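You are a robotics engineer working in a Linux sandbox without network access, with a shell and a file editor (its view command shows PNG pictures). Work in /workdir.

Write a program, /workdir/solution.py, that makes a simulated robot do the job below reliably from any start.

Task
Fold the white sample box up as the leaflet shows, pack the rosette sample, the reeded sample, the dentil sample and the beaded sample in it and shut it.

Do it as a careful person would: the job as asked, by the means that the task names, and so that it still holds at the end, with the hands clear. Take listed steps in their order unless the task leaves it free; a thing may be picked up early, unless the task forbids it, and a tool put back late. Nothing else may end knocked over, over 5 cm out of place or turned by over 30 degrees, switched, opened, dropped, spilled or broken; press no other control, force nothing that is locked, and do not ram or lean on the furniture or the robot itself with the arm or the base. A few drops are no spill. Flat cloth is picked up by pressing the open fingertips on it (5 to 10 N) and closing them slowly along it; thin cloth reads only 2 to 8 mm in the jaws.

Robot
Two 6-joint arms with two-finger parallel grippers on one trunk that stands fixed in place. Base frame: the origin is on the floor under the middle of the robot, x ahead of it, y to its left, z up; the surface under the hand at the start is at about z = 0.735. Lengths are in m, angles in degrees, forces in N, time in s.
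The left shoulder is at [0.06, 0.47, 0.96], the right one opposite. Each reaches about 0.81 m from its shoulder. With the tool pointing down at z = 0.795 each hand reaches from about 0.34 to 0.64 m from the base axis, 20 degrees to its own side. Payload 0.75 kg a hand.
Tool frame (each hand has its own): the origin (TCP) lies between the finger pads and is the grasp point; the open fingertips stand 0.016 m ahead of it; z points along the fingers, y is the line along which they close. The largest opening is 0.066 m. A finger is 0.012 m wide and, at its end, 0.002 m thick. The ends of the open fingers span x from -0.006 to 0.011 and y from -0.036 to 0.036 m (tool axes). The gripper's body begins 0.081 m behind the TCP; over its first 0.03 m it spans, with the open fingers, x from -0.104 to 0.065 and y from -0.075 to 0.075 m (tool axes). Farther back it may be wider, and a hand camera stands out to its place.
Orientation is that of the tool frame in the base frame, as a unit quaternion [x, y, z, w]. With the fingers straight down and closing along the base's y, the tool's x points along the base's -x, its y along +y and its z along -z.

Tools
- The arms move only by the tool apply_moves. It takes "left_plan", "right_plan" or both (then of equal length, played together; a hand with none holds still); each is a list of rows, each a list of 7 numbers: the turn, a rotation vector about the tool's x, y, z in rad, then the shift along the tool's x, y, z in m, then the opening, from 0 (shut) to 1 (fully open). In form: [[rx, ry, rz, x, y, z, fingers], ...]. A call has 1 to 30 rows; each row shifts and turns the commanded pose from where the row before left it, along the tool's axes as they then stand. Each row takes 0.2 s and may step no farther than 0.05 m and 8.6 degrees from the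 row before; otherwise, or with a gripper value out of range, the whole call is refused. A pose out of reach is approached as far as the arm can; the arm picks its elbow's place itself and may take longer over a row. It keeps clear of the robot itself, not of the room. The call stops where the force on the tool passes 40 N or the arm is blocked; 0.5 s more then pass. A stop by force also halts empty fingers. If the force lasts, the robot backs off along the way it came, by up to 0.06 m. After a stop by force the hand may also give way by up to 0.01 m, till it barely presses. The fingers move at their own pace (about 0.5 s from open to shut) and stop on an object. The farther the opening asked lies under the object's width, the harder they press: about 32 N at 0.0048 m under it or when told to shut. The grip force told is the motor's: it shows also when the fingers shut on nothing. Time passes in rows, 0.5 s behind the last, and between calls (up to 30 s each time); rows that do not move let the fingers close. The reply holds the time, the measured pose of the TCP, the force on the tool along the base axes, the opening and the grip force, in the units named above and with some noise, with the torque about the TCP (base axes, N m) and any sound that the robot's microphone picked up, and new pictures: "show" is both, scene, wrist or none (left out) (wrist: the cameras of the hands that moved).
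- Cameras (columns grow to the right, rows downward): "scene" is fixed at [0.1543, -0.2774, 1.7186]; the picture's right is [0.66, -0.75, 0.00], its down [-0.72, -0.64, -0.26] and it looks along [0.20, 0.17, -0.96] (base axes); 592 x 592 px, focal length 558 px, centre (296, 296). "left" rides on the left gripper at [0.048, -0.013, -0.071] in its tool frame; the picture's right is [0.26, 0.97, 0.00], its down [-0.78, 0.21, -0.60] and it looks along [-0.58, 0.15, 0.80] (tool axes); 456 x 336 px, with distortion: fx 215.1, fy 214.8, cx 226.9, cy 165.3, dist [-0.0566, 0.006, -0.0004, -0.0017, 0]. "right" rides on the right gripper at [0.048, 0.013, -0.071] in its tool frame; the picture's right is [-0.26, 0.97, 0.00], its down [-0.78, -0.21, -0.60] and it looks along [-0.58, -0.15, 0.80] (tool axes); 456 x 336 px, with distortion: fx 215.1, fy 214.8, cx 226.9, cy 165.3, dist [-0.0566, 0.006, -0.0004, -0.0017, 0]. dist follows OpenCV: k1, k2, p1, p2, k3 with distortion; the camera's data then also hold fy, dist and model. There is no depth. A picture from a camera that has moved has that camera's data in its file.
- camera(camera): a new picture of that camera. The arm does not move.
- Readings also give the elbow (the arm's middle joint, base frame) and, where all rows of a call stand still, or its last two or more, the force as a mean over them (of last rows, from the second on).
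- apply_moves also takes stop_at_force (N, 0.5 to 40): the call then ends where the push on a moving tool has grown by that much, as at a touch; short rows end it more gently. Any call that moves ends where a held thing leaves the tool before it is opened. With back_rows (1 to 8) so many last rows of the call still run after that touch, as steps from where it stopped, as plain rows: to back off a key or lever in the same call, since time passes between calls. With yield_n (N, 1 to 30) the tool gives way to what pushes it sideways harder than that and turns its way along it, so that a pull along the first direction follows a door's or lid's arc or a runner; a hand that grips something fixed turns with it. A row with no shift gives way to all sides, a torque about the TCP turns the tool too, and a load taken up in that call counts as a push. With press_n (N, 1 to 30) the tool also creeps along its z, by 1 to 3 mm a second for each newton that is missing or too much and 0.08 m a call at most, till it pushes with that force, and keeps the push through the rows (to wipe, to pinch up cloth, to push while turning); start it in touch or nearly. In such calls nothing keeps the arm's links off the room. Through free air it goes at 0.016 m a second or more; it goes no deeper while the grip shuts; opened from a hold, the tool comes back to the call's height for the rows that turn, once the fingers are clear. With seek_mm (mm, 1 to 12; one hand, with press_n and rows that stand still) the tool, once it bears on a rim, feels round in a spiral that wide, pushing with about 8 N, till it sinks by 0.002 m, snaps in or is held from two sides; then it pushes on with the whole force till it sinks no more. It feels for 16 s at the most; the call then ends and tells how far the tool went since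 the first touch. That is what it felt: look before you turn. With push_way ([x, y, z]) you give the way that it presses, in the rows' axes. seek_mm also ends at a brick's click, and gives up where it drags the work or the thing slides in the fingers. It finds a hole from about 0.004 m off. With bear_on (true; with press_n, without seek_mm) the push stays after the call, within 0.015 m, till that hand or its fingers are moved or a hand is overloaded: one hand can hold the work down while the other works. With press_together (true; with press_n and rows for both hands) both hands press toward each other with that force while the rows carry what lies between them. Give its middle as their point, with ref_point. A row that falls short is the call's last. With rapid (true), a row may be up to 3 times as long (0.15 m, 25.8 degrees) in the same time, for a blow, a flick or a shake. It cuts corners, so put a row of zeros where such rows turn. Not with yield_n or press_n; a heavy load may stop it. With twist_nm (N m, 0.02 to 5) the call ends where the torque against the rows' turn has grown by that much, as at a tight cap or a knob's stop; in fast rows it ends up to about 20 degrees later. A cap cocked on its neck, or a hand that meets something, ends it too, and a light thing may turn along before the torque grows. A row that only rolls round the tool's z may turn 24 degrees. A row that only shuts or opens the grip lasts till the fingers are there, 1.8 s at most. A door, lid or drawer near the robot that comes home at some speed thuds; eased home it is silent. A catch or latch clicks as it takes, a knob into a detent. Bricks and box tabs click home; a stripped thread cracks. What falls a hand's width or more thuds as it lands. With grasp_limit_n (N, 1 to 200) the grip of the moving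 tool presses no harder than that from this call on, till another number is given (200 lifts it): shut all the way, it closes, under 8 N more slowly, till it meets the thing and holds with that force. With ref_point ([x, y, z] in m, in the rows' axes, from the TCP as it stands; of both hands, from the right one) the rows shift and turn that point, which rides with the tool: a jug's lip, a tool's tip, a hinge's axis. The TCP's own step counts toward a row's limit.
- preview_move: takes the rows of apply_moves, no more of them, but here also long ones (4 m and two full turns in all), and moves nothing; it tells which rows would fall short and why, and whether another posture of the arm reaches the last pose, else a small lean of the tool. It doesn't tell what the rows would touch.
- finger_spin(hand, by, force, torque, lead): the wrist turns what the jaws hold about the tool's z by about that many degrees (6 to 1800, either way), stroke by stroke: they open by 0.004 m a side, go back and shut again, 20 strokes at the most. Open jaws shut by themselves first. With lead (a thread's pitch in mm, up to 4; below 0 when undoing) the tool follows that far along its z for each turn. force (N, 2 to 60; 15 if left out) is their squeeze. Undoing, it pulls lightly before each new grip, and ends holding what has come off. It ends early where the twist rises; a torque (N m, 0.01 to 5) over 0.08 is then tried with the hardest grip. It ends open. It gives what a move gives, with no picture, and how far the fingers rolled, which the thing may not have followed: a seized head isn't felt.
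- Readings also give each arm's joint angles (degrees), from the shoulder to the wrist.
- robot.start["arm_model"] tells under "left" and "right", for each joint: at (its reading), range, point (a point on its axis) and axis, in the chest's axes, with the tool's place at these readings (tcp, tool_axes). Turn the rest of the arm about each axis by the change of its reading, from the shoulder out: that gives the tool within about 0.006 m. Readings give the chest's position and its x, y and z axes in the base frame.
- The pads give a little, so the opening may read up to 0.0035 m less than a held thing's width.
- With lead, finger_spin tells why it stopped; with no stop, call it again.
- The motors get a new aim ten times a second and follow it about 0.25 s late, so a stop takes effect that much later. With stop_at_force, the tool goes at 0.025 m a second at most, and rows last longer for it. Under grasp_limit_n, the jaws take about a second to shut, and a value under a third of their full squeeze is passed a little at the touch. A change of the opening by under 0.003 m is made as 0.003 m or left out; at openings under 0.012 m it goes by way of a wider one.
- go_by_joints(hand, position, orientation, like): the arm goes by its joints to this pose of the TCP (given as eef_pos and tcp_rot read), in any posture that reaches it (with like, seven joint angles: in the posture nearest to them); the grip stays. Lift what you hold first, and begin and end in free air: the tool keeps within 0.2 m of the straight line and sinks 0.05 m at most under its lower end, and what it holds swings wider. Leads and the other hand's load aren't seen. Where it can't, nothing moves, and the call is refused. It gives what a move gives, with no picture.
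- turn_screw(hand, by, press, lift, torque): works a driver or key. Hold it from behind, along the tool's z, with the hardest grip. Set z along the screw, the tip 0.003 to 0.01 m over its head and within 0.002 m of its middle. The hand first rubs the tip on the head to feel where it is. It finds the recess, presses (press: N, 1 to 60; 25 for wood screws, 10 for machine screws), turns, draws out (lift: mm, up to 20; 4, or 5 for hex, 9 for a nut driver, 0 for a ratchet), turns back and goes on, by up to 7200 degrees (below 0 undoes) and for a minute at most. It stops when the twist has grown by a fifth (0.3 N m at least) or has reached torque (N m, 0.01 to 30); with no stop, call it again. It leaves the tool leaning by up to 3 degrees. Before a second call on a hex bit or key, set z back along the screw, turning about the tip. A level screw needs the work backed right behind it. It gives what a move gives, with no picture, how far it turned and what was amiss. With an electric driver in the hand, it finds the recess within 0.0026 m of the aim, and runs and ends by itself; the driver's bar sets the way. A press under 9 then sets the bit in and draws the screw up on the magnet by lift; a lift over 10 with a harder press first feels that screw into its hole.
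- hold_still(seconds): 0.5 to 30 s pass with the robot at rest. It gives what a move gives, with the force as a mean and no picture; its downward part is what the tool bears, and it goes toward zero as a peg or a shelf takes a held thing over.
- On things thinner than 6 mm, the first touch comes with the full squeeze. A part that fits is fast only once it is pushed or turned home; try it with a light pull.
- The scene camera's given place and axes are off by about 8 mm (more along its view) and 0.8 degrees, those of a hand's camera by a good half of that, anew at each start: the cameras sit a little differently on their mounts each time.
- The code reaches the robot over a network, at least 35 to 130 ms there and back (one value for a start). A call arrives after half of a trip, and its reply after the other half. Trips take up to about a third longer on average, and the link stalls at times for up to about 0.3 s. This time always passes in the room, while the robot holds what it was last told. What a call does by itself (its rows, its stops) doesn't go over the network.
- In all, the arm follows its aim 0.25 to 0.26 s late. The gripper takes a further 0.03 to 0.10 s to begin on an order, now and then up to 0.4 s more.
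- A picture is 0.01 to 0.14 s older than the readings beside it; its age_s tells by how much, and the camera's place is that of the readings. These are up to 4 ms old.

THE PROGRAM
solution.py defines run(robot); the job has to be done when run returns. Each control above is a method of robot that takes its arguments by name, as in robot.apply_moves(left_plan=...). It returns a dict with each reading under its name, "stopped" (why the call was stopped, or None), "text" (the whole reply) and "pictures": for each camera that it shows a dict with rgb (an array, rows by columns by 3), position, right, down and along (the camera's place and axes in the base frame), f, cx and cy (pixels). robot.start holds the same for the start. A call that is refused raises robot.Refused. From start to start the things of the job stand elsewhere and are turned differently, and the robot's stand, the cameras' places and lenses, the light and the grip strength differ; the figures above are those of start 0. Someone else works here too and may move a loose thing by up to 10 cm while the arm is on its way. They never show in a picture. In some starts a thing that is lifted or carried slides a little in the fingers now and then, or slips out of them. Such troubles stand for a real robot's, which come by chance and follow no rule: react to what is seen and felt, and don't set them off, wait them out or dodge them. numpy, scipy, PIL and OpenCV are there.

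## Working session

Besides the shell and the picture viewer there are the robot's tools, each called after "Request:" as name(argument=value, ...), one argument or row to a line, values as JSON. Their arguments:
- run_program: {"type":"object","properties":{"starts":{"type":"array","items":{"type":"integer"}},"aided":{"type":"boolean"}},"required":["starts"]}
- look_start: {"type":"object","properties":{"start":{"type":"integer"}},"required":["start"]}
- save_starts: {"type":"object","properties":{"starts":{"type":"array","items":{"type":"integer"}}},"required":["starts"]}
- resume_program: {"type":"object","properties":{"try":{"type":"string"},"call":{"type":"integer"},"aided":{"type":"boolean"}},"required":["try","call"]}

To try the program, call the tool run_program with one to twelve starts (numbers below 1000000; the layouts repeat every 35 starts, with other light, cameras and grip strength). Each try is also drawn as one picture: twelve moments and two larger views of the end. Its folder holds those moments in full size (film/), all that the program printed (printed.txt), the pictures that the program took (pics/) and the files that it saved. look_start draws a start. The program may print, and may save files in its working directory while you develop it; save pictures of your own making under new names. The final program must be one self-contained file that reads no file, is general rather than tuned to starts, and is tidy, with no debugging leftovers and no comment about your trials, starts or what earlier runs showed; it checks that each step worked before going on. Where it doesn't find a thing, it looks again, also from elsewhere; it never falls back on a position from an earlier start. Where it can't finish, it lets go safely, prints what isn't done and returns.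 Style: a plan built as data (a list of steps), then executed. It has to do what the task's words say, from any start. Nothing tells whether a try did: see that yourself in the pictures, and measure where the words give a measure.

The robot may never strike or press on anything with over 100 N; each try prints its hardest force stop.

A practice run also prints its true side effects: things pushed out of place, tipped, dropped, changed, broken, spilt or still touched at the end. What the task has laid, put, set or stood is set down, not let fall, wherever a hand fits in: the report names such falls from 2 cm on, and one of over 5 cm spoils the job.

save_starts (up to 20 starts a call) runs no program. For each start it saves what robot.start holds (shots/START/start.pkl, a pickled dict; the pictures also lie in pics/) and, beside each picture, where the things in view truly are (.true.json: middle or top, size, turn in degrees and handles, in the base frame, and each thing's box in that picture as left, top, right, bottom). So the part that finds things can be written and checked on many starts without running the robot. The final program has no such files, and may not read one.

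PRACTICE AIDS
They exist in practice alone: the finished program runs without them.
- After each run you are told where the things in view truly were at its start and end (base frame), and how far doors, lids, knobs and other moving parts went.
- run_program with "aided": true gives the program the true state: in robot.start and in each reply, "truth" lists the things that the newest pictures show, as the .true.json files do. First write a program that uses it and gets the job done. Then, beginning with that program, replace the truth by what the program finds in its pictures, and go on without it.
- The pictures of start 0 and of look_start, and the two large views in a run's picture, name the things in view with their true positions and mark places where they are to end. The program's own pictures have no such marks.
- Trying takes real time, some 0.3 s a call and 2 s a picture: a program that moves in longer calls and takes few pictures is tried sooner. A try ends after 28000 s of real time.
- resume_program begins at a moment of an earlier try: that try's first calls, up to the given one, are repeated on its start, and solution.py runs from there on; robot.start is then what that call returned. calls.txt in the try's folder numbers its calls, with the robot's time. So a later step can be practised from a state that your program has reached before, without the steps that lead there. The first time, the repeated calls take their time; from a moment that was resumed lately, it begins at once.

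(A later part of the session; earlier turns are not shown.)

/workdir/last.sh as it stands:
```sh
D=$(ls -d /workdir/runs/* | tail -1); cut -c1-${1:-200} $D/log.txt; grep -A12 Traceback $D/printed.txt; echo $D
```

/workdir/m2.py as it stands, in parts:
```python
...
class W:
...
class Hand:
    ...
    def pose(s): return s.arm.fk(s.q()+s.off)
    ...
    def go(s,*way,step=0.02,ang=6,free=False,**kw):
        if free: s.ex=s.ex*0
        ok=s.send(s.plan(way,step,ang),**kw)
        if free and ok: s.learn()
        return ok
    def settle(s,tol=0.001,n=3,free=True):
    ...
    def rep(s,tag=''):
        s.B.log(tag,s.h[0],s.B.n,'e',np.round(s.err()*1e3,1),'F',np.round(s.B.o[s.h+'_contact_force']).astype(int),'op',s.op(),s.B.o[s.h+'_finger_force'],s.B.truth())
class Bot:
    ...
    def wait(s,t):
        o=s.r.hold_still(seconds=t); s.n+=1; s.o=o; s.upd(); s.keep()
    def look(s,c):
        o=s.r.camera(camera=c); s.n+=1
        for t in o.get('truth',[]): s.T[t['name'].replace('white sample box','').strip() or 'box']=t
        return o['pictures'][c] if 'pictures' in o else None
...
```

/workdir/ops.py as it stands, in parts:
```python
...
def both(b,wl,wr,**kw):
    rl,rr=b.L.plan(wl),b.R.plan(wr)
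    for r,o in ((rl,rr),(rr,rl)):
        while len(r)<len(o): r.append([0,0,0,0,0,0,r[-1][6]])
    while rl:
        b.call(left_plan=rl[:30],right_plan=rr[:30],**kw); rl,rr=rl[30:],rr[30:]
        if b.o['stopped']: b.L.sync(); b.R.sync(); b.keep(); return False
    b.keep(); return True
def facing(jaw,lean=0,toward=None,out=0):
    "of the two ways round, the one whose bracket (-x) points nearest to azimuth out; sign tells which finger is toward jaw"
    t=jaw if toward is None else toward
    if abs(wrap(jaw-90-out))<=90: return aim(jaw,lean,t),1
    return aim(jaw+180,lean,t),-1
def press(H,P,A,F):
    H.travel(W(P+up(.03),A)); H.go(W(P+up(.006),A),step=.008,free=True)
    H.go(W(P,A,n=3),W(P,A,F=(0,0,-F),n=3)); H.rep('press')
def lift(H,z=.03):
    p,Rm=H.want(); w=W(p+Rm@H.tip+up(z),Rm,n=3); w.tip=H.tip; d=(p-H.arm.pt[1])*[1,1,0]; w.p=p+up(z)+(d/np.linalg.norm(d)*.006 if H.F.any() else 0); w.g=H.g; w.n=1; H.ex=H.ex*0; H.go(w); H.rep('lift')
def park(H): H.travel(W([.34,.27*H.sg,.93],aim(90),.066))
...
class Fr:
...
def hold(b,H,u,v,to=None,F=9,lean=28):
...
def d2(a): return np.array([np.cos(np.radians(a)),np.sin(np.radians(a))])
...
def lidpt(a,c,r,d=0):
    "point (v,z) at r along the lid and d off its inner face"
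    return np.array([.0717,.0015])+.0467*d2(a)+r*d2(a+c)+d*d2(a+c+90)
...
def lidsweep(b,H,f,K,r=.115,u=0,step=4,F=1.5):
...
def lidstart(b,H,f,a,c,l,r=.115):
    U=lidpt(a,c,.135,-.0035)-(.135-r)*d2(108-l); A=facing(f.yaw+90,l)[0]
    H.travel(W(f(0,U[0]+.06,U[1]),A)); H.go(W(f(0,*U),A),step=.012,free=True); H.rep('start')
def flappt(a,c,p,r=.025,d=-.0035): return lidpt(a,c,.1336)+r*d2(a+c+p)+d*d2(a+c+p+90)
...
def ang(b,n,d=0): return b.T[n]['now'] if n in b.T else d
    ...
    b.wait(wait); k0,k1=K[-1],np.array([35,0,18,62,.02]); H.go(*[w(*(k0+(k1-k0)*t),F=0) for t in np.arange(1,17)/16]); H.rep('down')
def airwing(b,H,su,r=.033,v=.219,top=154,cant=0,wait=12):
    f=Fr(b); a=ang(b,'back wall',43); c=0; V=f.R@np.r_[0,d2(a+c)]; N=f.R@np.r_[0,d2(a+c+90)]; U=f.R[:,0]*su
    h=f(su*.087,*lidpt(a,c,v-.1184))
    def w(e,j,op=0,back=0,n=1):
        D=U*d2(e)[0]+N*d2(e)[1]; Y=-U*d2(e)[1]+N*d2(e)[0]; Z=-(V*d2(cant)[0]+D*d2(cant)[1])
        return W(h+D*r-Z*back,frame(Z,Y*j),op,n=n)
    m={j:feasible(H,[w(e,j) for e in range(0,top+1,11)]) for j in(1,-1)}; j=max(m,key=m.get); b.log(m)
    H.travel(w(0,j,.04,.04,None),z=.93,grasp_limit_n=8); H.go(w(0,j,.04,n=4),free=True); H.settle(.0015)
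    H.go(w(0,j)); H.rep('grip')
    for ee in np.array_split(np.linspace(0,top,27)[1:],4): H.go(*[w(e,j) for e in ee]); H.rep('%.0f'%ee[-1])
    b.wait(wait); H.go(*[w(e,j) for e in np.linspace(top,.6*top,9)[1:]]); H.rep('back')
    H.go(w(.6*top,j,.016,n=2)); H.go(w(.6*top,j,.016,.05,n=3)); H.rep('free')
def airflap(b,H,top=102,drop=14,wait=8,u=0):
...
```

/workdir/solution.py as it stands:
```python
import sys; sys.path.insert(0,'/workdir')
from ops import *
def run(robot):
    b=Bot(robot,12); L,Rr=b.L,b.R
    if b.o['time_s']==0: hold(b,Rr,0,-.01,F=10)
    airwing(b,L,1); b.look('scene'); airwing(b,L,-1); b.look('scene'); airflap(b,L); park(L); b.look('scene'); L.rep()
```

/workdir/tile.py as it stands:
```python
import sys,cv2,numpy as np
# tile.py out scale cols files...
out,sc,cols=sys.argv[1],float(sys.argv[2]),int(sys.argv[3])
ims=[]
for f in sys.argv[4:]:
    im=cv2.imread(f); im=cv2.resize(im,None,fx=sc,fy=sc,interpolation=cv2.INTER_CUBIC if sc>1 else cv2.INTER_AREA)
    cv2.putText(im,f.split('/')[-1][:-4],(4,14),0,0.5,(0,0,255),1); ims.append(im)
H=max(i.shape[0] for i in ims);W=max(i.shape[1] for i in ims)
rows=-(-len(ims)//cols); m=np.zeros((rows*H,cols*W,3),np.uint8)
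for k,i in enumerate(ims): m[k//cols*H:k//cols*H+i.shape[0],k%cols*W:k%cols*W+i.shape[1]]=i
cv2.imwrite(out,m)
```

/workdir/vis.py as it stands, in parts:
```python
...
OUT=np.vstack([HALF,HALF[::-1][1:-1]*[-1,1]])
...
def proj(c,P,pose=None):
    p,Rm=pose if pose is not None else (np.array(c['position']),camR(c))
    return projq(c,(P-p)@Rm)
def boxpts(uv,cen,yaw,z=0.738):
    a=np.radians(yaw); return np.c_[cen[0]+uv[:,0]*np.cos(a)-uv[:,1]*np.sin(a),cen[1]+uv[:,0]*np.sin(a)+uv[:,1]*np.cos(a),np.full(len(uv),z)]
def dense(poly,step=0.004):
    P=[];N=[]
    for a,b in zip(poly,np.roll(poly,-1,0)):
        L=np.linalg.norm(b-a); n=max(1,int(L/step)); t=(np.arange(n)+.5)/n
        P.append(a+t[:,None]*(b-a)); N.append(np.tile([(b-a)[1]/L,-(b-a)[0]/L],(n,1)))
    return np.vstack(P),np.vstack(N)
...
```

Request:
resume_program(
  try="031_start12",
  call=255,
  aided=true,
)

```text
start 12: the program ran to its end; ended at 677 s after 44 calls; force stops 0; side effects: sample tray was pushed out of place; sample box is still touched; picture: runs/032_start12/film.png
truly, at the start (base frame, m): white sample box middle [0.343, 0.053, 0.736], turned -99.0 degrees; rosette sample middle [0.308, -0.267, 0.748], turned -66.0 degrees; white sample box inside top [0.344, 0.053, 0.738], turned -99.0 degrees; reeded sample middle [0.344, -0.349, 0.748], turned -62.0 degrees; dentil sample middle [0.384, -0.233, 0.748], turned -71.0 degrees; beaded sample middle [0.421, -0.315, 0.748], turned -63.0 degrees; white sample box right side middle [0.325, -0.061, 0.736], turned to 0.0 degrees (shut 90.0, open 0.0); white sample box right front ear middle [0.228, -0.045, 0.736], turned to -0.0 degrees (shut 90.0, open 0.0); white sample box front wall middle [0.249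, 0.068, 0.736], turned to -0.0 degrees (shut 90.0, open 0.0); white sample box wall top middle [0.222, 0.072, 0.736], turned to -0.0 degrees (shut 90.0, open 0.0); white sample box inner wall middle [0.196, 0.076, 0.736], turned to 0.0 degrees (shut 90.0, open 0.0); white sample box right back ear middle [0.418, -0.076, 0.736], turned to 0.0 degrees (shut 90.0, open 0.0); sample tray middle [0.364, -0.291, 0.741], turned -66.0 degrees; white sample box back wall middle [0.437, 0.038, 0.736], turned to -0.0 degrees (shut 90.0, open 0.0); white sample box left side middle [0.361, 0.167, 0.736], turned to 0.0 degrees (shut 90.0, open 0.0); white sample box left front ear middle [0.265, 0.182, 0.736], turned to -0.0 degrees (shut 90.0, open 0.0)
truly, at the end (base frame, m): white sample box middle [0.351, -0.058, 0.736], turned 1.0 degrees; rosette sample middle [0.346, -0.421, 0.748], turned -66.0 degrees; white sample box inside top [0.351, -0.057, 0.738], turned 1.0 degrees; white sample box inner wall middle [0.352, -0.123, 0.76], turned to 88.3 degrees (shut 90.0, open 0.0); white sample box wall top middle [0.352, -0.127, 0.783], turned to 90.8 degrees (shut 90.0, open 0.0); white sample box right side middle [0.443, -0.058, 0.76], turned to 89.5 degrees (shut 90.0, open 0.0); white sample box left side middle [0.259, -0.059, 0.76], turned to 89.3 degrees (shut 90.0, open 0.0); white sample box right back ear middle [0.415, 0.012, 0.76], turned to 85.9 degrees (shut 90.0, open 0.0); white sample box back wall middle [0.35, 0.033, 0.749], turned to 30.9 degrees (shut 90.0, open 0.0); white sample box left back ear middle [0.285, 0.01, 0.76], turned to 87.3 degrees (shut 90.0, open 0.0); white sample box lid flap middle [0.349, 0.168, 0.847], turned to 59.1 degrees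 (shut 90.0, open 0.0); white sample box lid middle [0.349, 0.111, 0.794], turned to -0.3 degrees (shut 90.0, open 0.0); white sample box right lid wing middle [0.44, 0.106, 0.811], turned to 76.6 degrees (shut 90.0, open 0.0); white sample box left lid wing middle [0.26, 0.104, 0.811], turned to 82.8 degrees (shut 90.0, open 0.0); sample tray middle [0.402, -0.445, 0.741], turned -66.0 degrees
truly, parts that move: white sample box right side turns from 90 (shut) to 0 (open) degrees: 0 at the start, 0 to 89.7 on the way, 89.5 at the end; white sample box right front ear turns from 90 (shut) to 0 (open) degrees: -0 at the start, -0 to -0 on the way, -0 at the end; white sample box front wall turns from 90 (shut) to 0 (open) degrees: -0 at the start, -0 to 89.4 on the way, 89.4 at the end; white sample box wall top turns from 90 (shut) to 0 (open) degrees: -0 at the start, -0 to 91.1 on the way, 90.8 at the end; white sample box inner wall turns from 90 (shut) to 0 (open) degrees: 0 at the start, 0 to 88.3 on the way, 88.3 at the end; white sample box right back ear turns from 90 (shut) to 0 (open) degrees: 0 at the start, 0 to 89.4 on the way, 85.9 at the end; white sample box back wall turns from 90 (shut) to 0 (open) degrees: -0 at the start, -0.1 to 87.1 on the way, 30.9 at the end; white sample box left side turns from 90 (shut) to 0 (open) degrees: 0 at the start, 0 to 89.3 on the way, 89.3 at the end
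```

```bash
cd /workdir; sh last.sh 200 | grep -v "^  " | sed 's/rs=[0-9]* rfe=[0-9]* fw=[0-9]* wt=[0-9]* iw=[0-9]*//; s/ls=[0-9]* lfe=[0-9]*//' | tail -26; tail -2 runs/032_start12/calls.txt
```

```text
restored /workdir/runs/031_start12/state.pkl
{1: np.float64(16.155567317136022), -1: -1}
grip l 7 e [-1.9  0.5 -0.8] F [12 -6 -1] op 0.0025 7.3 | 0.351 -0.059 y-1  rbe=86 bw=42  lbe=87 lf=23
41 l 8 e [ 2.2  3.  -3.4] F [16 -5 -8] op 0.0045 8.6 | 0.351 -0.059 y-1  rbe=86 bw=44  lbe=87 rlw=28 lf=22
83 l 9 e [4.3 3.7 0.5] F [15 -3 -4] op 0.007 7.0 | 0.349 -0.058 y1  rbe=87 bw=50  lbe=87 l=-7 rlw=64
118 l 10 e [3.1 1.  3. ] F [11 -4 -5] op 0.006 6.1 | 0.349 -0.058 y1  rbe=86 bw=46  lbe=87 l=-3 rlw=103 lf=-18
154 l 11 e [4.  2.5 2.8] F [ 9 -3 -5] op 0.0092 7.6 | 0.350 -0.058 y1  rbe=86 bw=44  lbe=87 l=-6 rlw=130 lf=-24
back l 13 e [-0.7 -1.   3.9] F [-13   6   4] op 0.004 7.0 | 0.349 -0.058 y1  rbe=86 bw=45  lbe=87 rlw=85 lf=-4
free l 15 e [ 0.7 -0.9  0.5] F [13 -8 -6] op 0.0165 0.0 | 0.349 -0.058 y1  rbe=86 bw=43  lbe=87 rlw=77 lf=-4
{1: -1, -1: np.float64(35.99070695113335)}
grip l 22 e [1.8 1.2 0.5] F [ 4 -5 -4] op 0.0025 7.9 | 0.350 -0.058 y1  rbe=86 bw=42  lbe=87 rlw=77 lf=-4
41 l 23 e [-1.7  1.4 -0.4] F [-3  2 -9] op 0.0045 9.0 | 0.350 -0.058 y1  rbe=86 bw=44  lbe=87 llw=30 rlw=77 lf=-4
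83 l 24 e [-1.  -0.   0.8] F [-9  9  5] op 0.0035 7.4 | 0.350 -0.058 y1  rbe=86 bw=40  lbe=87 llw=76 l=3 rlw=77 lf=-4
118 l 25 e [1.6 1.3 0.2] F [-10  12   9] op 0.003 6.5 | 0.350 -0.058 y1  rbe=86 bw=39  lbe=87 llw=114 l=3 rlw=77 lf=-16
154 l 26 e [ 0.5  2.  -1.7] F [-2  4  9] op 0.0053 8.3 | 0.350 -0.058 y1  rbe=86 bw=40  lbe=87 llw=139 l=-2 rlw=77 lf=-25
back l 28 e [ 3.6  1.1 -2. ] F [ 9 -6 -7] op 0.0025 6.5 | 0.350 -0.059 y1  rbe=86 bw=40  lbe=87 llw=92 rlw=77 lf=-4
free l 30 e [ 1.   0.1 -2.7] F [ 6 -9 -7] op 0.0158 0.0 | 0.350 -0.059 y1  rbe=86 bw=40  lbe=87 llw=83 rlw=77 lf=-4
24.52159595289233
grip l 35 e [ 1.1 -0.5 -0.1] F [-6  6  5] op 0.0025 10.2 | 0.350 -0.058 y1  rbe=86 bw=40  lbe=87 llw=83 rlw=77 lf=-4
33 l 36 e [ 1.1 -0.5  2.4] F [-10   7   2] op 0.0027 11.1 | 0.350 -0.058 y1  rbe=86 bw=36  lbe=87 llw=83 rlw=77 lf=27
70 l 37 e [ 1.6 -0.6  1.6] F [-11  12   2] op 0.0025 10.5 | 0.350 -0.058 y1  rbe=86 bw=30  lbe=87 llw=83 rlw=77 lf=67
102 l 38 e [ 1.5 -0.5  0.1] F [-10  17   4] op 0.0025 9.9 | 0.351 -0.058 y1  rbe=86 bw=26  lbe=87 llw=83 rlw=77 lf=101
back l 40 e [ 2.6  0.1 -1.1] F [ 10 -12  -4] op 0.0025 10.2 | 0.351 -0.059 y1  rbe=86 bw=31  lbe=87 llw=83 rlw=77 lf=62
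free l 42 e [ 2.2 -1.9 -1.6] F [ 2 -1 -8] op 0.0205 0.1 | 0.351 -0.059 y1  rbe=86 bw=31  lbe=87 llw=83 rlw=77 lf=59
 l 44 e [ 0.5 -4.6  2.9] F [11 -8  0] op 0.066 0.1 | 0.351 -0.058 y1  rbe=86 bw=31  lbe=87 llw=83 rlw=77 lf=59
/workdir/runs/032_start12
298 676.9 s apply_moves
299 677.0 s camera
```

```bash
cd /workdir; sed -i 's/top=154,cant=0/top=160,cant=5/; s/z=.93,grasp_limit_n=8/z=.93,grasp_limit_n=30/; s/r=.033,v=.219/r=.034,v=.217/' ops.py; python3 mock.py 12 .35 -.06 0 2>&1 | tail -12; grep -v "^.* [lr] [0-9]* e " /tmp/mock/log.txt
```

```text
mock ok
{1: np.float64(12.30614300177433), -1: -1}
{1: -1, -1: np.float64(34.82398015666752)}
21.58847355328961
```

Request:
resume_program(
  try="031_start12",
  call=255,
  aided=true,
)

```text
start 12: the program ran to its end; ended at 671 s after 43 calls; force stops 0; side effects: sample tray was pushed out of place; sample box is still touched; picture: runs/033_start12/film.png
truly, at the start (base frame, m): white sample box middle [0.343, 0.053, 0.736], turned -99.0 degrees; rosette sample middle [0.308, -0.267, 0.748], turned -66.0 degrees; white sample box inside top [0.344, 0.053, 0.738], turned -99.0 degrees; reeded sample middle [0.344, -0.349, 0.748], turned -62.0 degrees; dentil sample middle [0.384, -0.233, 0.748], turned -71.0 degrees; beaded sample middle [0.421, -0.315, 0.748], turned -63.0 degrees; white sample box right side middle [0.325, -0.061, 0.736], turned to 0.0 degrees (shut 90.0, open 0.0); white sample box right front ear middle [0.228, -0.045, 0.736], turned to -0.0 degrees (shut 90.0, open 0.0); white sample box front wall middle [0.249, 0.068, 0.736], turned to -0.0 degrees (shut 90.0, open 0.0); white sample box wall top middle [0.222, 0.072, 0.736], turned to -0.0 degrees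 (shut 90.0, open 0.0); white sample box inner wall middle [0.196, 0.076, 0.736], turned to 0.0 degrees (shut 90.0, open 0.0); white sample box right back ear middle [0.418, -0.076, 0.736], turned to 0.0 degrees (shut 90.0, open 0.0); sample tray middle [0.364, -0.291, 0.741], turned -66.0 degrees; white sample box back wall middle [0.437, 0.038, 0.736], turned to -0.0 degrees (shut 90.0, open 0.0); white sample box left side middle [0.361, 0.167, 0.736], turned to 0.0 degrees (shut 90.0, open 0.0); white sample box left front ear middle [0.265, 0.182, 0.736], turned to -0.0 degrees (shut 90.0, open 0.0)
truly, at the end (base frame, m): white sample box middle [0.35, -0.058, 0.736], turned 0.0 degrees; rosette sample middle [0.346, -0.421, 0.748], turned -66.0 degrees; white sample box inside top [0.35, -0.056, 0.738], turned 0.0 degrees; reeded sample middle [0.382, -0.503, 0.748], turned -62.0 degrees; white sample box inner wall middle [0.35, -0.123, 0.76], turned to 88.3 degrees (shut 90.0, open 0.0); white sample box wall top middle [0.35, -0.127, 0.783], turned to 90.8 degrees (shut 90.0, open 0.0); white sample box right side middle [0.442, -0.058, 0.76], turned to 89.5 degrees (shut 90.0, open 0.0); white sample box left side middle [0.258, -0.058, 0.76], turned to 89.3 degrees (shut 90.0, open 0.0); white sample box right back ear middle [0.415, 0.012, 0.76], turned to 85.9 degrees (shut 90.0, open 0.0); white sample box back wall middle [0.35, 0.034, 0.748], turned to 29.5 degrees (shut 90.0, open 0.0); white sample box left back ear middle [0.285, 0.011, 0.76], turned to 87.3 degrees (shut 90.0, open 0.0); white sample box lid flap middle [0.35, 0.171, 0.843], turned to 59.2 degrees (shut 90.0, open 0.0); white sample box lid middle [0.35, 0.113, 0.792], turned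 to -0.3 degrees (shut 90.0, open 0.0); white sample box right lid wing middle [0.439, 0.107, 0.809], turned to 83.9 degrees (shut 90.0, open 0.0); white sample box left lid wing middle [0.262, 0.107, 0.809], turned to 85.5 degrees (shut 90.0, open 0.0); sample tray middle [0.402, -0.445, 0.741], turned -66.0 degrees
truly, parts that move: white sample box right side turns from 90 (shut) to 0 (open) degrees: 0 at the start, 0 to 89.6 on the way, 89.5 at the end; white sample box right front ear turns from 90 (shut) to 0 (open) degrees: -0 at the start, -0 to -0 on the way, -0 at the end; white sample box front wall turns from 90 (shut) to 0 (open) degrees: -0 at the start, -0 to -0 on the way, -0 at the end; white sample box wall top turns from 90 (shut) to 0 (open) degrees: -0 at the start, -0 to 91 on the way, 90.8 at the end; white sample box inner wall turns from 90 (shut) to 0 (open) degrees: 0 at the start, 0 to 88.3 on the way, 88.3 at the end; white sample box right back ear turns from 90 (shut) to 0 (open) degrees: 0 at the start, 0 to 86.4 on the way, 85.9 at the end; white sample box back wall turns from 90 (shut) to 0 (open) degrees: -0 at the start, -0 to 47.8 on the way, 29.5 at the end; white sample box left side turns from 90 (shut) to 0 (open) degrees: 0 at the start, 0 to 89.3 on the way, 89.3 at the end
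```

```bash
cd /workdir; sh last.sh 200 | grep -v "^  " | sed 's/rs=[0-9]* rfe=[0-9]* fw=[0-9]* wt=[0-9]* iw=[0-9]*//; s/ls=[0-9]* lfe=[0-9]*//; s/[rl]be=[0-9]*//g' | tail -26; tail -2 runs/033_start12/calls.txt
```

```text
restored /workdir/runs/031_start12/state.pkl
{1: np.float64(12.56875940730823), -1: -1}
grip l 7 e [-1.2  0.6 -1.7] F [ 6 -6 -2] op 0.002 23.3 | 0.351 -0.059 y-1   bw=42   lf=23
43 l 8 e [ 1.1  1.4 -2.4] F [15 -6 -5] op 0.002 23.1 | 0.351 -0.059 y-1   bw=43   rlw=40 lf=23
86 l 9 e [ 3.5  1.5 -2.6] F [18 -9 -8] op 0.002 23.1 | 0.351 -0.059 y-1   bw=43   rlw=84 lf=11
123 l 10 e [ 3.8  1.2 -1.1] F [18 -8 -8] op 0.002 23.0 | 0.351 -0.059 y-1   bw=44   rlw=122 lf=-18
160 l 11 e [ 8.3  4.4 -2.4] F [16 -6 -8] op 0.0057 23.0 | 0.351 -0.059 y-1   bw=45   l=-10 rlw=141 lf=-19
back l 13 e [-0.   1.1  1.1] F [-15   8   2] op 0.002 23.2 | 0.350 -0.058 y0   bw=48   l=-6 rlw=95 lf=-3
free l 15 e [ 1.  -1.   1.1] F [12 -7 -4] op 0.0163 0.0 | 0.350 -0.058 y0   bw=42   l=-2 rlw=84 lf=-3
{1: -1, -1: np.float64(33.966864299243035)}
grip l 20 e [-0.8 -0.7 -0.9] F [-1  1  4] op 0.002 22.7 | 0.350 -0.058 y0   bw=42   rlw=84 lf=-3
43 l 21 e [-1.3 -1.6  0.2] F [-2  0 -9] op 0.0022 23.2 | 0.350 -0.058 y0   bw=42   llw=39 rlw=84 lf=-3
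86 l 22 e [-0.9 -1.5  0.6] F [-7  6  3] op 0.0022 22.7 | 0.350 -0.058 y0   bw=40   llw=80 l=2 rlw=84 lf=-3
123 l 23 e [ 0.4 -1.   0.3] F [-5  4  1] op 0.0025 23.1 | 0.350 -0.058 y0   bw=39   llw=116 l=2 rlw=84 lf=-3
160 l 24 e [ 0.4 -0.4  0.2] F [ 3 -2  5] op 0.004 23.1 | 0.350 -0.058 y0   bw=39   llw=143 rlw=84 lf=-22
back l 26 e [ 0.6 -0.6 -0.6] F [ 9 -7 -6] op 0.002 23.7 | 0.350 -0.058 y0   bw=39   llw=95 rlw=84 lf=-3
free l 28 e [-0.9 -2.8  0.3] F [ 8 -9 -6] op 0.016 0.0 | 0.350 -0.058 y0   bw=39   llw=86 rlw=84 lf=-3
25.05764097368176
grip l 34 e [-2.2  0.1  2. ] F [ 6 -7 -2] op 0.0025 10.5 | 0.350 -0.058 y0   bw=39   llw=86 rlw=84 lf=-4
34 l 35 e [-1.7  0.8  0.9] F [-9 11  3] op 0.0025 10.3 | 0.350 -0.058 y0   bw=34   llw=86 rlw=84 lf=31
70 l 36 e [-1.6  1.  -0.3] F [-9 13  2] op 0.0025 10.2 | 0.350 -0.058 y0   bw=28   llw=86 rlw=84 lf=70
102 l 37 e [-1.7  0.7 -0.6] F [-10  15   3] op 0.0025 10.3 | 0.350 -0.058 y0   bw=24   llw=86 rlw=84 lf=101
back l 39 e [-1.6  0.9 -2.2] F [ 11 -12  -3] op 0.0025 9.9 | 0.350 -0.058 y0   bw=30   llw=86 rlw=84 lf=63
free l 41 e [-2.8  0.5 -3.9] F [ 0  2 -8] op 0.0205 0.1 | 0.350 -0.058 y0   bw=30   llw=86 rlw=84 lf=59
 l 43 e [ 2.9 -5.5  0.4] F [10 -9  1] op 0.0658 0.0 | 0.350 -0.058 y0   bw=30   llw=86 rlw=84 lf=59
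/workdir/runs/033_start12
297 670.5 s apply_moves
298 670.6 s camera
```

```bash
cd /workdir
cat >> ops.py <<'E'
def close2(b,L,Rr,r=.05,rt=.022,pt=108):
    f=Fr(b); s=facing(f.yaw+90)[1]; a0=ang(b,'back wall',31)-3
    def w(a,c,F=2,off=0):
        p=a+c; l=np.interp(p,[25,50,100,125],[66,62,52,45]); U=lidpt(a,c,r,-.0015-off)+.002*d2(-l)*np.clip((170-p)/80,0,1); op=0
        if p<108-l: U=lidpt(a,c,.135,-.0035-off)-(.135-r)*d2(108-l)
        if p>118: l=min(l,np.degrees(np.arctan2(U[1]-.032,.0742-U[0]))); op=min((.0742-U[0])/np.cos(np.radians(l)),(p-118)*.0022)
        return W(f(0,*U),facing(f.yaw+90,l)[0],op,-s,F=F*(f.R@np.r_[0,d2(p+90)]),n=1)
    def path(*K,step=2.5,**k):
        K=np.array(K,float); return [w(*(k0+(k1-k0)*t),**k) for k0,k1 in zip(K,K[1:]) for n in [int(abs(k1.sum()-k0.sum())/step)] for t in np.arange(1,n+1)/n]
    lidstart(b,L,f,a0,0,60); L.settle(.002); lidsweep(b,L,f,[(a0,0,60),(55,3,62)],step=2)
    x=w(55,3); x.n=6; L.go(x,grasp_limit_n=200); L.rep('slid')
    for K in (((55,3),(70,4)),((70,4),(89,15)),((89,15),(89,40)),((89,40),(89,62))): L.go(*path(*K)); L.rep(str(K[1]))
    lift(Rr,.01); A=facing(f.yaw-90,45)[0]; Rr.go(W(f(0,-.11,.066),A,n=3),W(f(0,-.12,.10),A,n=3),free=True); b.look('right'); Rr.rep('look')
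    f=Fr(b); c0=ang(b,'lid',60); p0=ang(b,'lid flap',59)
    T=lambda c,p,F=3,d=-.0035:W(f(0,*flappt(90,c,p,rt,d)),A,F=F*(f.R@np.r_[0,d2(c-90)]),n=1)
    x=T(c0,p0,0,-.012); x.n=4; Rr.go(x,free=True); Rr.settle(.0015); Rr.rep('ready')
    Rr.go(T(c0,p0,0,-.008),T(c0,p0,1))
    for pp in np.array_split(np.linspace(p0,pt,10)[1:],2): Rr.go(*[T(c0,p) for p in pp]); Rr.rep('%.0f'%pp[-1])
    L.rep('tucked')
    for ts in np.array_split(np.linspace(0,1,9)[1:],2):
        both(b,[w(89,62+15*t,F=2) for t in ts],[T(c0+(76.5-c0)*t,pt-3*t) for t in ts]); L.rep('in'); Rr.rep('in')
    x=T(76.5,pt-3,0); both(b,[w(89,77+5*t,F=3) for t in (.3,.6,1)],[x]); L.rep('in2')
    Rr.go(W(f(0,-.075,.058),A,n=3),W(f(0,-.12,.09),A,n=3)); Rr.rep('away')
    L.go(*path((89,82),(90,89),step=1,F=4)); L.rep('down'); b.wait(12); x=w(90,89,0,.004); x.p+=f.R@[0,.004,0]; x.n=2; L.go(x)
    lift(L,.05); b.wait(20); L.rep('rest'); b.look('scene')
E
cat > solution.py <<'E'
import sys; sys.path.insert(0,'/workdir')
from ops import *
def run(robot):
    b=Bot(robot,12); L,Rr=b.L,b.R
    if b.o['time_s']==0: park(L)
    lift(Rr); f=Fr(b); press(Rr,f(0,-.070,.0502),facing(f.yaw-90,50)[0],8)
    close2(b,L,Rr)
E
python3 mock.py 12 .35 -.06 0 2>&1 | tail -12
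```

```text
mock ok
```

Request:
resume_program(
  try="032_start12",
  call=298,
  aided=true,
)

```text
start 12: the program ran to its end; ended at 761 s after 32 calls; force stops 1, the hardest at 40 N; side effects: sample tray was pushed out of place; sample box lid is still touched; picture: runs/034_start12/film.png
truly, at the start (base frame, m): white sample box middle [0.343, 0.053, 0.736], turned -99.0 degrees; rosette sample middle [0.308, -0.267, 0.748], turned -66.0 degrees; white sample box inside top [0.344, 0.053, 0.738], turned -99.0 degrees; reeded sample middle [0.344, -0.349, 0.748], turned -62.0 degrees; dentil sample middle [0.384, -0.233, 0.748], turned -71.0 degrees; beaded sample middle [0.421, -0.315, 0.748], turned -63.0 degrees; white sample box right side middle [0.325, -0.061, 0.736], turned to 0.0 degrees (shut 90.0, open 0.0); white sample box right front ear middle [0.228, -0.045, 0.736], turned to -0.0 degrees (shut 90.0, open 0.0); white sample box front wall middle [0.249, 0.068, 0.736], turned to -0.0 degrees (shut 90.0, open 0.0); white sample box wall top middle [0.222, 0.072, 0.736], turned to -0.0 degrees (shut 90.0, open 0.0); white sample box inner wall middle [0.196, 0.076, 0.736], turned to 0.0 degrees (shut 90.0, open 0.0); white sample box right back ear middle [0.418, -0.076, 0.736], turned to 0.0 degrees (shut 90.0, open 0.0); sample tray middle [0.364, -0.291, 0.741], turned -66.0 degrees; white sample box back wall middle [0.437, 0.038, 0.736], turned to -0.0 degrees (shut 90.0, open 0.0); white sample box left side middle [0.361, 0.167, 0.736], turned to 0.0 degrees (shut 90.0, open 0.0); white sample box left front ear middle [0.265, 0.182, 0.736], turned to -0.0 degrees (shut 90.0, open 0.0)
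truly, at the end (base frame, m): white sample box middle [0.355, -0.162, 0.737], turned 0.0 degrees; rosette sample middle [0.346, -0.421, 0.748], turned -66.0 degrees; white sample box inside top [0.355, -0.161, 0.738], turned 0.0 degrees; reeded sample middle [0.382, -0.503, 0.748], turned -62.0 degrees; white sample box lid middle [0.355, -0.054, 0.842], turned to 23.5 degrees (shut 90.0, open 0.0); white sample box wall top middle [0.354, -0.231, 0.783], turned to 91.4 degrees (shut 90.0, open 0.0); white sample box inner wall middle [0.354, -0.227, 0.76], turned to 87.7 degrees (shut 90.0, open 0.0); white sample box lid flap middle [0.355, -0.059, 0.919], turned to 62.7 degrees (shut 90.0, open 0.0); white sample box front wall middle [0.354, -0.234, 0.76], turned to 89.4 degrees (shut 90.0, open 0.0); white sample box right lid wing middle [0.446, -0.071, 0.848], turned to 74.8 degrees (shut 90.0, open 0.0); white sample box left lid wing middle [0.265, -0.071, 0.848], turned to 82.8 degrees (shut 90.0, open 0.0); white sample box back wall middle [0.355, -0.078, 0.757], turned to 56.8 degrees (shut 90.0, open 0.0); white sample box left side middle [0.263, -0.162, 0.76], turned to 89.3 degrees (shut 90.0, open 0.0); white sample box right back ear middle [0.42, -0.093, 0.761], turned to 87.0 degrees (shut 90.0, open 0.0); white sample box left back ear middle [0.289, -0.093, 0.761], turned to 87.4 degrees (shut 90.0, open 0.0); sample tray middle [0.402, -0.445, 0.741], turned -66.0 degrees
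truly, parts that move: white sample box right side turns from 90 (shut) to 0 (open) degrees: 0 at the start, 0 to 89.6 on the way, 89.3 at the end; white sample box right front ear turns from 90 (shut) to 0 (open) degrees: -0 at the start, -0 to -0 on the way, -0 at the end; white sample box front wall turns from 90 (shut) to 0 (open) degrees: -0 at the start, -0 to 89.4 on the way, 89.4 at the end; white sample box wall top turns from 90 (shut) to 0 (open) degrees: -0 at the start, -0 to 91.5 on the way, 91.4 at the end; white sample box inner wall turns from 90 (shut) to 0 (open) degrees: 0 at the start, 0 to 88.3 on the way, 87.7 at the end; white sample box right back ear turns from 90 (shut) to 0 (open) degrees: 0 at the start, 0 to 96.6 on the way, 87 at the end; white sample box back wall turns from 90 (shut) to 0 (open) degrees: -0 at the start, -0 to 90.8 on the way, 56.8 at the end; white sample box left side turns from 90 (shut) to 0 (open) degrees: 0 at the start, 0 to 89.5 on the way, 89.3 at the end
```

```bash
cd /workdir; sh last.sh 200 | grep -v "^  " | sed 's/rs=[0-9]* rfe=[0-9]* fw=[0-9]* wt=[0-9]* iw=[0-9]*//; s/ls=[0-9]* lfe=[0-9]*//; s/[rl]be=[0-9]*//g' | tail -26
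```

```text
lift r 1 e [ 0.6  1.1 -6. ] F [-1  0 -8] op 0.0 12.6 | 0.349 -0.062 y0   bw=32   llw=83 rlw=77 lf=59
press r 4 e [ 2.4  5.6 -0.2] F [-5 -3 18] op 0.0 11.9 | 0.349 -0.062 y0   bw=32   llw=83 rlw=77 lf=59
start l 6 e [ 1.8 -1.3  1.8] F [-8  4  6] op 0.0 17.9 | 0.349 -0.062 y0   bw=32   llw=83 rlw=76 lf=59
[55.  3. 62.] l 8 e [ 0.8 -0.6  0.3] F [ 0  2 -9] op 0.0 17.9 | 0.349 -0.062 y0   bw=56   llw=83 rlw=76 lf=59
slid l 9 e [ 0.6 -0.9  3.5] F [-7  7  6] op 0.0 18.0 | 0.349 -0.062 y0   bw=56   llw=83 l=2 rlw=76 lf=59
(70, 4) l 10 e [ 0.  -0.2  0.2] F [-1  2 -9] op 0.0 18.0 | 0.349 -0.062 y0   bw=70   llw=83 l=2 rlw=76 lf=59
(89, 15) l 11 e [2.8 0.9 0.2] F [-8 12  5] op 0.0 18.1 | 0.349 -0.062 y0   bw=90   llw=83 l=10 rlw=76 lf=59
(89, 40) l 12 e [ 3.3 -0.   1.5] F [1 2 7] op 0.0245 0.8 | 0.349 -0.062 y0   bw=90   llw=83 l=36 rlw=76 lf=59
STOP stopped in row 8 (left hand): the force on the tool passed its limit at 40 N (the readings are from after the stop); the commanded pose is now the mea
(89, 62) l 13 e [ 0.  0. -0.] F [ 3 -2  0] op 0.0617 0.5 | 0.354 -0.068 y-1   bw=91   llw=83 l=40 rlw=76 lf=59
lift r 14 e [10.7  4.9 14.2] F [-1  1 -8] op 0.0 12.3 | 0.354 -0.068 y-1   bw=91   llw=83 l=40 rlw=76 lf=59
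look r 16 e [ 9.   3.4 13.5] F [10  5 -8] op 0.0 12.2 | 0.354 -0.068 y-1   bw=91   llw=83 l=40 rlw=76 lf=59
ready r 19 e [-0.6  0.4 -0.8] F [2 0 5] op 0.0 12.2 | 0.354 -0.068 y-1   bw=90   llw=83 l=40 rlw=76 lf=59
86 r 21 e [-3.1 -0.3 -2.6] F [ 1 -5  6] op 0.0 12.2 | 0.352 -0.067 y-2   bw=90   llw=83 l=41 rlw=76 lf=87
108 r 22 e [-2.5 -0.8 -0.5] F [ -9 -12   6] op 0.0 11.8 | 0.353 -0.067 y-2   bw=90   llw=83 l=42 rlw=76 lf=105
tucked l 22 e [-0.3 -0.2  0.3] F [-1  3  1] op 0.0585 0.1 | 0.353 -0.067 y-2   bw=90   llw=83 l=42 rlw=76 lf=105
in l 23 e [ 8.5 -1.6 18. ] F [-7 16 17] op 0.06 2.0 | 0.358 -0.081 y-1   bw=91   llw=83 l=42 rlw=75 lf=110
in r 23 e [-5.1  2.3 -0.6] F [2 0 6] op 0.0 11.8 | 0.358 -0.081 y-1   bw=91   llw=83 l=42 rlw=75 lf=110
in l 24 e [ 8.5 -3.6 22.9] F [-8 16 19] op 0.058 2.2 | 0.359 -0.087 y-1   bw=91   llw=83 l=42 rlw=75 lf=63
in r 24 e [-3.6  3.6  1. ] F [2 0 5] op 0.0 12.5 | 0.359 -0.087 y-1   bw=91   llw=83 l=42 rlw=75 lf=63
in2 l 25 e [ 9.3 -5.6 26.9] F [-7 18 21] op 0.0578 1.8 | 0.359 -0.091 y-1   bw=91   llw=83 l=42 rlw=75 lf=63
away r 26 e [-5.4  2.3 -0.3] F [10  5 -8] op 0.0 13.1 | 0.359 -0.091 y-1   bw=91   llw=83 l=42 rlw=75 lf=63
down l 27 e [ 9.1 -7.1 33.8] F [-11  24  28] op 0.055 0.7 | 0.359 -0.093 y-1   bw=91   llw=83 l=42 rlw=75 lf=63
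lift l 30 e [ 0.7  2.8 -0.1] F [ 7 -8 -5] op 0.0583 0.0 | 0.354 -0.161 y0   bw=57   llw=83 l=24 rlw=75 lf=63
rest l 31 e [1.4 0.9 6.6] F [ 5 -5 -4] op 0.0583 0.0 | 0.355 -0.162 y0   bw=57   llw=83 l=24 rlw=75 lf=63
/workdir/runs/034_start12
```

```bash
cd /workdir
sed -i 's/top=160,cant=5/top=162,cant=8/; s/r=.034,v=.217/r=.037,v=.221/' ops.py
cat > solution.py <<'E'
import sys; sys.path.insert(0,'/workdir')
from ops import *
def run(robot):
    b=Bot(robot,12); L,Rr=b.L,b.R
    if b.o['time_s']==0: hold(b,Rr,0,-.01,F=10)
    airwing(b,L,1); airwing(b,L,-1); airflap(b,L,top=92,drop=8,wait=6); park(L); b.look('scene'); L.rep()
    lift(Rr); f=Fr(b); press(Rr,f(0,-.070,.0502),facing(f.yaw-90,50)[0],8)
    close2(b,L,Rr)
E
python3 mock.py 12 .35 -.06 0 2>&1 | tail -12; grep -v "^.* [lr] [0-9]* e " /tmp/mock/log.txt
```

```text
mock ok
{1: np.float64(10.177939324843429), -1: -1}
{1: -1, -1: np.float64(32.74528758002452)}
23.291161581936816
```

Request:
resume_program(
  try="031_start12",
  call=255,
  aided=true,
)

```text
start 12: the program ran to its end; ended at 745 s after 69 calls; force stops 0; side effects: sample tray was pushed out of place; picture: runs/035_start12/film.png
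truly, at the start (base frame, m): white sample box middle [0.343, 0.053, 0.736], turned -99.0 degrees; rosette sample middle [0.308, -0.267, 0.748], turned -66.0 degrees; white sample box inside top [0.344, 0.053, 0.738], turned -99.0 degrees; reeded sample middle [0.344, -0.349, 0.748], turned -62.0 degrees; dentil sample middle [0.384, -0.233, 0.748], turned -71.0 degrees; beaded sample middle [0.421, -0.315, 0.748], turned -63.0 degrees; white sample box right side middle [0.325, -0.061, 0.736], turned to 0.0 degrees (shut 90.0, open 0.0); white sample box right front ear middle [0.228, -0.045, 0.736], turned to -0.0 degrees (shut 90.0, open 0.0); white sample box front wall middle [0.249, 0.068, 0.736], turned to -0.0 degrees (shut 90.0, open 0.0); white sample box wall top middle [0.222, 0.072, 0.736], turned to -0.0 degrees (shut 90.0, open 0.0); white sample box inner wall middle [0.196, 0.076, 0.736], turned to 0.0 degrees (shut 90.0, open 0.0); white sample box right back ear middle [0.418, -0.076, 0.736], turned to 0.0 degrees (shut 90.0, open 0.0); sample tray middle [0.364, -0.291, 0.741], turned -66.0 degrees; white sample box back wall middle [0.437, 0.038, 0.736], turned to -0.0 degrees (shut 90.0, open 0.0); white sample box left side middle [0.361, 0.167, 0.736], turned to 0.0 degrees (shut 90.0, open 0.0); white sample box left front ear middle [0.265, 0.182, 0.736], turned to -0.0 degrees (shut 90.0, open 0.0)
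truly, at the end (base frame, m): rosette sample middle [0.346, -0.421, 0.748], turned -66.0 degrees; reeded sample middle [0.382, -0.503, 0.748], turned -62.0 degrees; white sample box lid middle [0.347, -0.054, 0.78], turned to 94.9 degrees (shut 90.0, open 0.0); white sample box wall top middle [0.346, -0.129, 0.783], turned to 92.4 degrees (shut 90.0, open 0.0); white sample box back wall middle [0.347, 0.012, 0.76], turned to 87.9 degrees (shut 90.0, open 0.0); white sample box front wall middle [0.346, -0.132, 0.76], turned to 89.5 degrees (shut 90.0, open 0.0); white sample box inner wall middle [0.346, -0.126, 0.76], turned to 88.2 degrees (shut 90.0, open 0.0); white sample box lid flap middle [0.346, -0.121, 0.758], turned to 83.2 degrees (shut 90.0, open 0.0); white sample box right side middle [0.438, -0.061, 0.76], turned to 89.7 degrees (shut 90.0, open 0.0); white sample box left lid wing middle [0.259, -0.055, 0.762], turned to 88.5 degrees (shut 90.0, open 0.0); white sample box left side middle [0.255, -0.06, 0.76], turned to 89.7 degrees (shut 90.0, open 0.0); sample tray middle [0.402, -0.445, 0.741], turned -66.0 degrees; leaflet middle [0.785, 0.097, 0.868], turned -80.0 degrees
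truly, parts that move: white sample box right side turns from 90 (shut) to 0 (open) degrees: 0 at the start, 0 to 89.7 on the way, 89.7 at the end; white sample box right front ear turns from 90 (shut) to 0 (open) degrees: -0 at the start, -0 to -0 on the way, -0 at the end; white sample box front wall turns from 90 (shut) to 0 (open) degrees: -0 at the start, -0 to 89.5 on the way, 89.5 at the end; white sample box wall top turns from 90 (shut) to 0 (open) degrees: -0 at the start, -0 to 92.7 on the way, 92.4 at the end; white sample box inner wall turns from 90 (shut) to 0 (open) degrees: 0 at the start, 0 to 88.3 on the way, 88.2 at the end; white sample box right back ear turns from 90 (shut) to 0 (open) degrees: 0 at the start, 0 to 90.1 on the way, 89.4 at the end; white sample box back wall turns from 90 (shut) to 0 (open) degrees: -0 at the start, -0 to 90.6 on the way, 87.9 at the end; white sample box left side turns from 90 (shut) to 0 (open) degrees: 0 at the start, 0 to 89.7 on the way, 89.7 at the end
```

```bash
cd /workdir; sh last.sh 200 | grep -v "^  " | sed 's/rs=[0-9]* rfe=[0-9]* fw=[0-9]* wt=[0-9]* iw=[0-9]*//; s/ls=[0-9]* lfe=[0-9]*//; s/[rl]be=[0-9]*//g; s/F \[[^]]*\]//' | grep -v "^[0-9][0-9] l\|^back\|^start\|^slid\|^lift"
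```

```text
restored /workdir/runs/031_start12/state.pkl
{1: np.float64(10.408824740592255), -1: -1}
grip l 5 e [-1.1 -1.3 -0.8]  op 0.002 22.6 | 0.351 -0.059 y-1   bw=42   lf=23
125 l 8 e [ 4.7  1.2 -3.1]  op 0.002 23.5 | 0.351 -0.059 y-1   bw=41   rlw=124 lf=-7
162 l 9 e [ 7.6  3.8 -3.7]  op 0.0045 23.3 | 0.351 -0.059 y-1   bw=41   l=-4 rlw=148 lf=-19
free l 13 e [-0.9 -1.6 -2.9]  op 0.0163 0.1 | 0.350 -0.059 y-1   bw=42   l=-2 rlw=88 lf=-3
{1: -1, -1: np.float64(32.241612951291046)}
grip l 16 e [-0.2 -0.5  1.5]  op 0.002 22.6 | 0.350 -0.059 y-1   bw=43   rlw=88 lf=-3
125 l 19 e [ 1.4 -0.8  1.1]  op 0.002 22.6 | 0.351 -0.059 y-1   bw=38   llw=121 l=5 rlw=88 lf=-3
162 l 20 e [1.  0.6 1.3]  op 0.003 22.8 | 0.351 -0.059 y-1   bw=38   llw=150 rlw=88 lf=-22
free l 24 e [-0.6 -1.2 -1.1]  op 0.0163 0.1 | 0.351 -0.059 y0   bw=40   llw=90 rlw=88 lf=-3
27.00580792261572
grip l 27 e [ 2.2 -2.6 -0. ]  op 0.0155 0.2 | 0.351 -0.059 y0   bw=40   llw=90 rlw=88 lf=-3
free l 34 e [-1.3 -0.5 -0.4]  op 0.0203 0.0 | 0.351 -0.059 y0   bw=35   llw=90 rlw=88 lf=52
 l 36 e [ 3.4 -2.8 -1. ]  op 0.066 0.1 | 0.351 -0.059 y0   bw=35   llw=90 rlw=88 lf=52
press r 40 e [ 3.4  4.7 -0.2]  op 0.0 11.9 | 0.348 -0.062 y-1   bw=36   llw=90 rlw=88 lf=52
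[55.  3. 62.] l 44 e [ 1.8 -3.1  2. ]  op 0.0 18.1 | 0.348 -0.062 y-1   bw=57   llw=90 rlw=88 lf=52
(70, 4) l 46 e [ 0.2 -2.5 -1. ]  op 0.0 18.1 | 0.348 -0.062 y-1   bw=71   llw=90 l=2 rlw=88 lf=52
(89, 15) l 47 e [ 0.7  0.5 -1.9]  op 0.0 17.9 | 0.348 -0.062 y-1 t1   bw=90   llw=90 l=10 rlw=88 lf=52
(89, 40) l 48 e [ 1.8  0.2 -0.5]  op 0.0245 0.8 | 0.348 -0.062 y-1   bw=91   llw=90 l=37 rlw=88 lf=52
(89, 62) l 49 e [ 1.5  0.1 -2.4]  op 0.0622 0.3 | 0.348 -0.062 y-1   bw=90   llw=90 l=62 rlw=88 lf=52
look r 52 e [ 1.2  1.  -2.2]  op 0.0 12.3 | 0.348 -0.063 y-1   bw=90   llw=90 l=62 rlw=88 lf=49
ready r 56 e [-0.7  0.  -0.1]  op 0.0 11.7 | 0.348 -0.064 y-1   bw=90   llw=89 l=62 rlw=88 lf=49
82 r 58 e [-0.5 -0.4 -0.8]  op 0.0 12.6 | 0.348 -0.063 y-1   bw=88   llw=89 l=67 rlw=88 lf=70
108 r 59 e [-0.5 -2.6 -2.3]  op 0.0 12.5 | 0.348 -0.063 y-1   bw=84   llw=89 l=72 rlw=88 lf=89
tucked l 59 e [ 1.5 -0.8 -2.6]  op 0.0617 0.0 | 0.348 -0.063 y-1   bw=84   llw=89 l=72 rlw=88 lf=89
in l 60 e [ 1.7  2.9 -2.7]  op 0.059 0.1 | 0.348 -0.060 y-1   bw=86   llw=88 l=78 rlw=88 lf=84
in r 60 e [ 1.  -0.6 -1.3]  op 0.0 12.5 | 0.348 -0.060 y-1   bw=86   llw=88 l=78 rlw=88 lf=84
in l 61 e [ 2.4  1.2 -2.2]  op 0.0592 0.1 | 0.349 -0.060 y-1   bw=89   llw=88 l=80 rlw=88 lf=95
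in r 61 e [-0.7 -0.4 -0.5]  op 0.0 12.5 | 0.349 -0.060 y-1   bw=89   llw=88 l=80 rlw=88 lf=95
in2 l 62 e [ 2.8  1.3 -4.8]  op 0.0565 0.6 | 0.349 -0.062 y0   bw=87   llw=88 l=90 rlw=88 lf=89
away r 63 e [-2.  -1.8 -0.5]  op 0.0 12.3 | 0.349 -0.062 y0   bw=87   llw=88 l=91 rlw=88 lf=88
down l 64 e [ 0.9  0.5 -2.4]  op 0.0563 0.2 | 0.347 -0.062 y0   bw=90   llw=88 l=93 rlw=88 lf=86
rest l 68 e [ 5.8 -1.5  2.3]  op 0.0563 0.0 | 0.347 -0.061 y0   bw=88   llw=88 l=95 rlw=88 lf=83
/workdir/runs/035_start12
```

```bash
cd /workdir
cat shots/3/pics/000_left.json; echo; python3 - <<'E'
import pickle,json,numpy as np,cv2
from vis import *
np.set_printoptions(precision=2,suppress=True,linewidth=200)
S={}
for k in range(35):
    s=pickle.load(open(f'shots/{k}/start.pkl','rb')); T={}
    for c in('scene','left','right'):
        for t in json.load(open(f'shots/{k}/pics/000_{c}.true.json'))['things']: T[t['name']]=t
    b=T['white sample box']; row=[]
    for h in('left','right'):
        c=s['pictures'][h]; im=cv2.GaussianBlur(c['rgb'].astype(np.float32),(0,0),1)+2
        def poly(P):
            m=np.zeros(im.shape[:2],np.uint8); cv2.fillPoly(m,[proj(c,P).round().astype(np.int32)],1); return m
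        m=poly(boxpts(dense(OUT)[0],b['centre'],b['yaw'])); ins=cv2.erode(m,np.ones((31,31)))>0; out=(cv2.dilate(m,np.ones((61,61)))>0)&~(cv2.dilate(m,np.ones((25,25)))>0)
        br=im.max(2)>60; r=im[...,2]/im[...,0]
        if (ins&br).sum()>300: S.setdefault('card',[]).append(np.r_[np.percentile(r[ins&br],[5,50,95]),np.median(im[ins&br],0)])
        w=out&br&(r<.68)
        if w.sum()>300:
            wood=np.median(im[w],0); S.setdefault('wood',[]).append(np.r_[np.percentile(r[w],[5,50,95]),wood])
            if (ins&br).sum()>300: S.setdefault('card/wood',[]).append(np.log(np.median(im[ins&br],0)/wood))
print(s['pictures']['left'].keys())
for n,v in S.items(): print(n,len(v)); print(np.percentile(v,[0,10,50,90,100],axis=0))
E
python3 tile.py v/all_right.png 0.5 7 $(for k in $(seq 0 20); do echo shots/$k/pics/000_right.png; done)
```

```text
{"position": [0.3019, 0.0417, 1.0545], "right": [-0.2542, 0.967, 0.015], "down": [0.7818, 0.1964, 0.5919], "along": [0.5694, 0.1622, -0.806], "f": 215.1, "cx": 226.9, "cy": 165.3, "fy": 214.8, "dist": [-0.0566, 0.006, -0.0004, -0.0017, 0], "model": "radial", "age_s": 0.046}
dict_keys(['position', 'right', 'down', 'along', 'f', 'cx', 'cy', 'fy', 'dist', 'model', 'age_s', 'rgb'])
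card 61
[[  0.5    0.75   0.79 143.86 138.12 126.88]
 [  0.75   0.82   0.84 158.57 155.96 140.1 ]
 [  0.83   0.87   0.89 193.03 184.94 170.89]
 [  0.92   0.94   0.97 246.11 230.38 212.26]
 [  0.96   0.98   1.03 256.74 256.7  251.78]]
wood 68
[[  0.38   0.4    0.46 116.58  90.12  57.97]
 [  0.43   0.46   0.51 137.64 104.38  66.02]
 [  0.46   0.49   0.55 163.1  124.43  78.53]
 [  0.5    0.53   0.61 210.44 162.85 104.22]
 [  0.54   0.57   0.64 251.87 182.23 119.23]]
card/wood 61
[[-0.08  0.13  0.46]
 [ 0.03  0.26  0.61]
 [ 0.15  0.37  0.74]
 [ 0.36  0.58  0.94]
 [ 0.41  0.64  1.03]]
```

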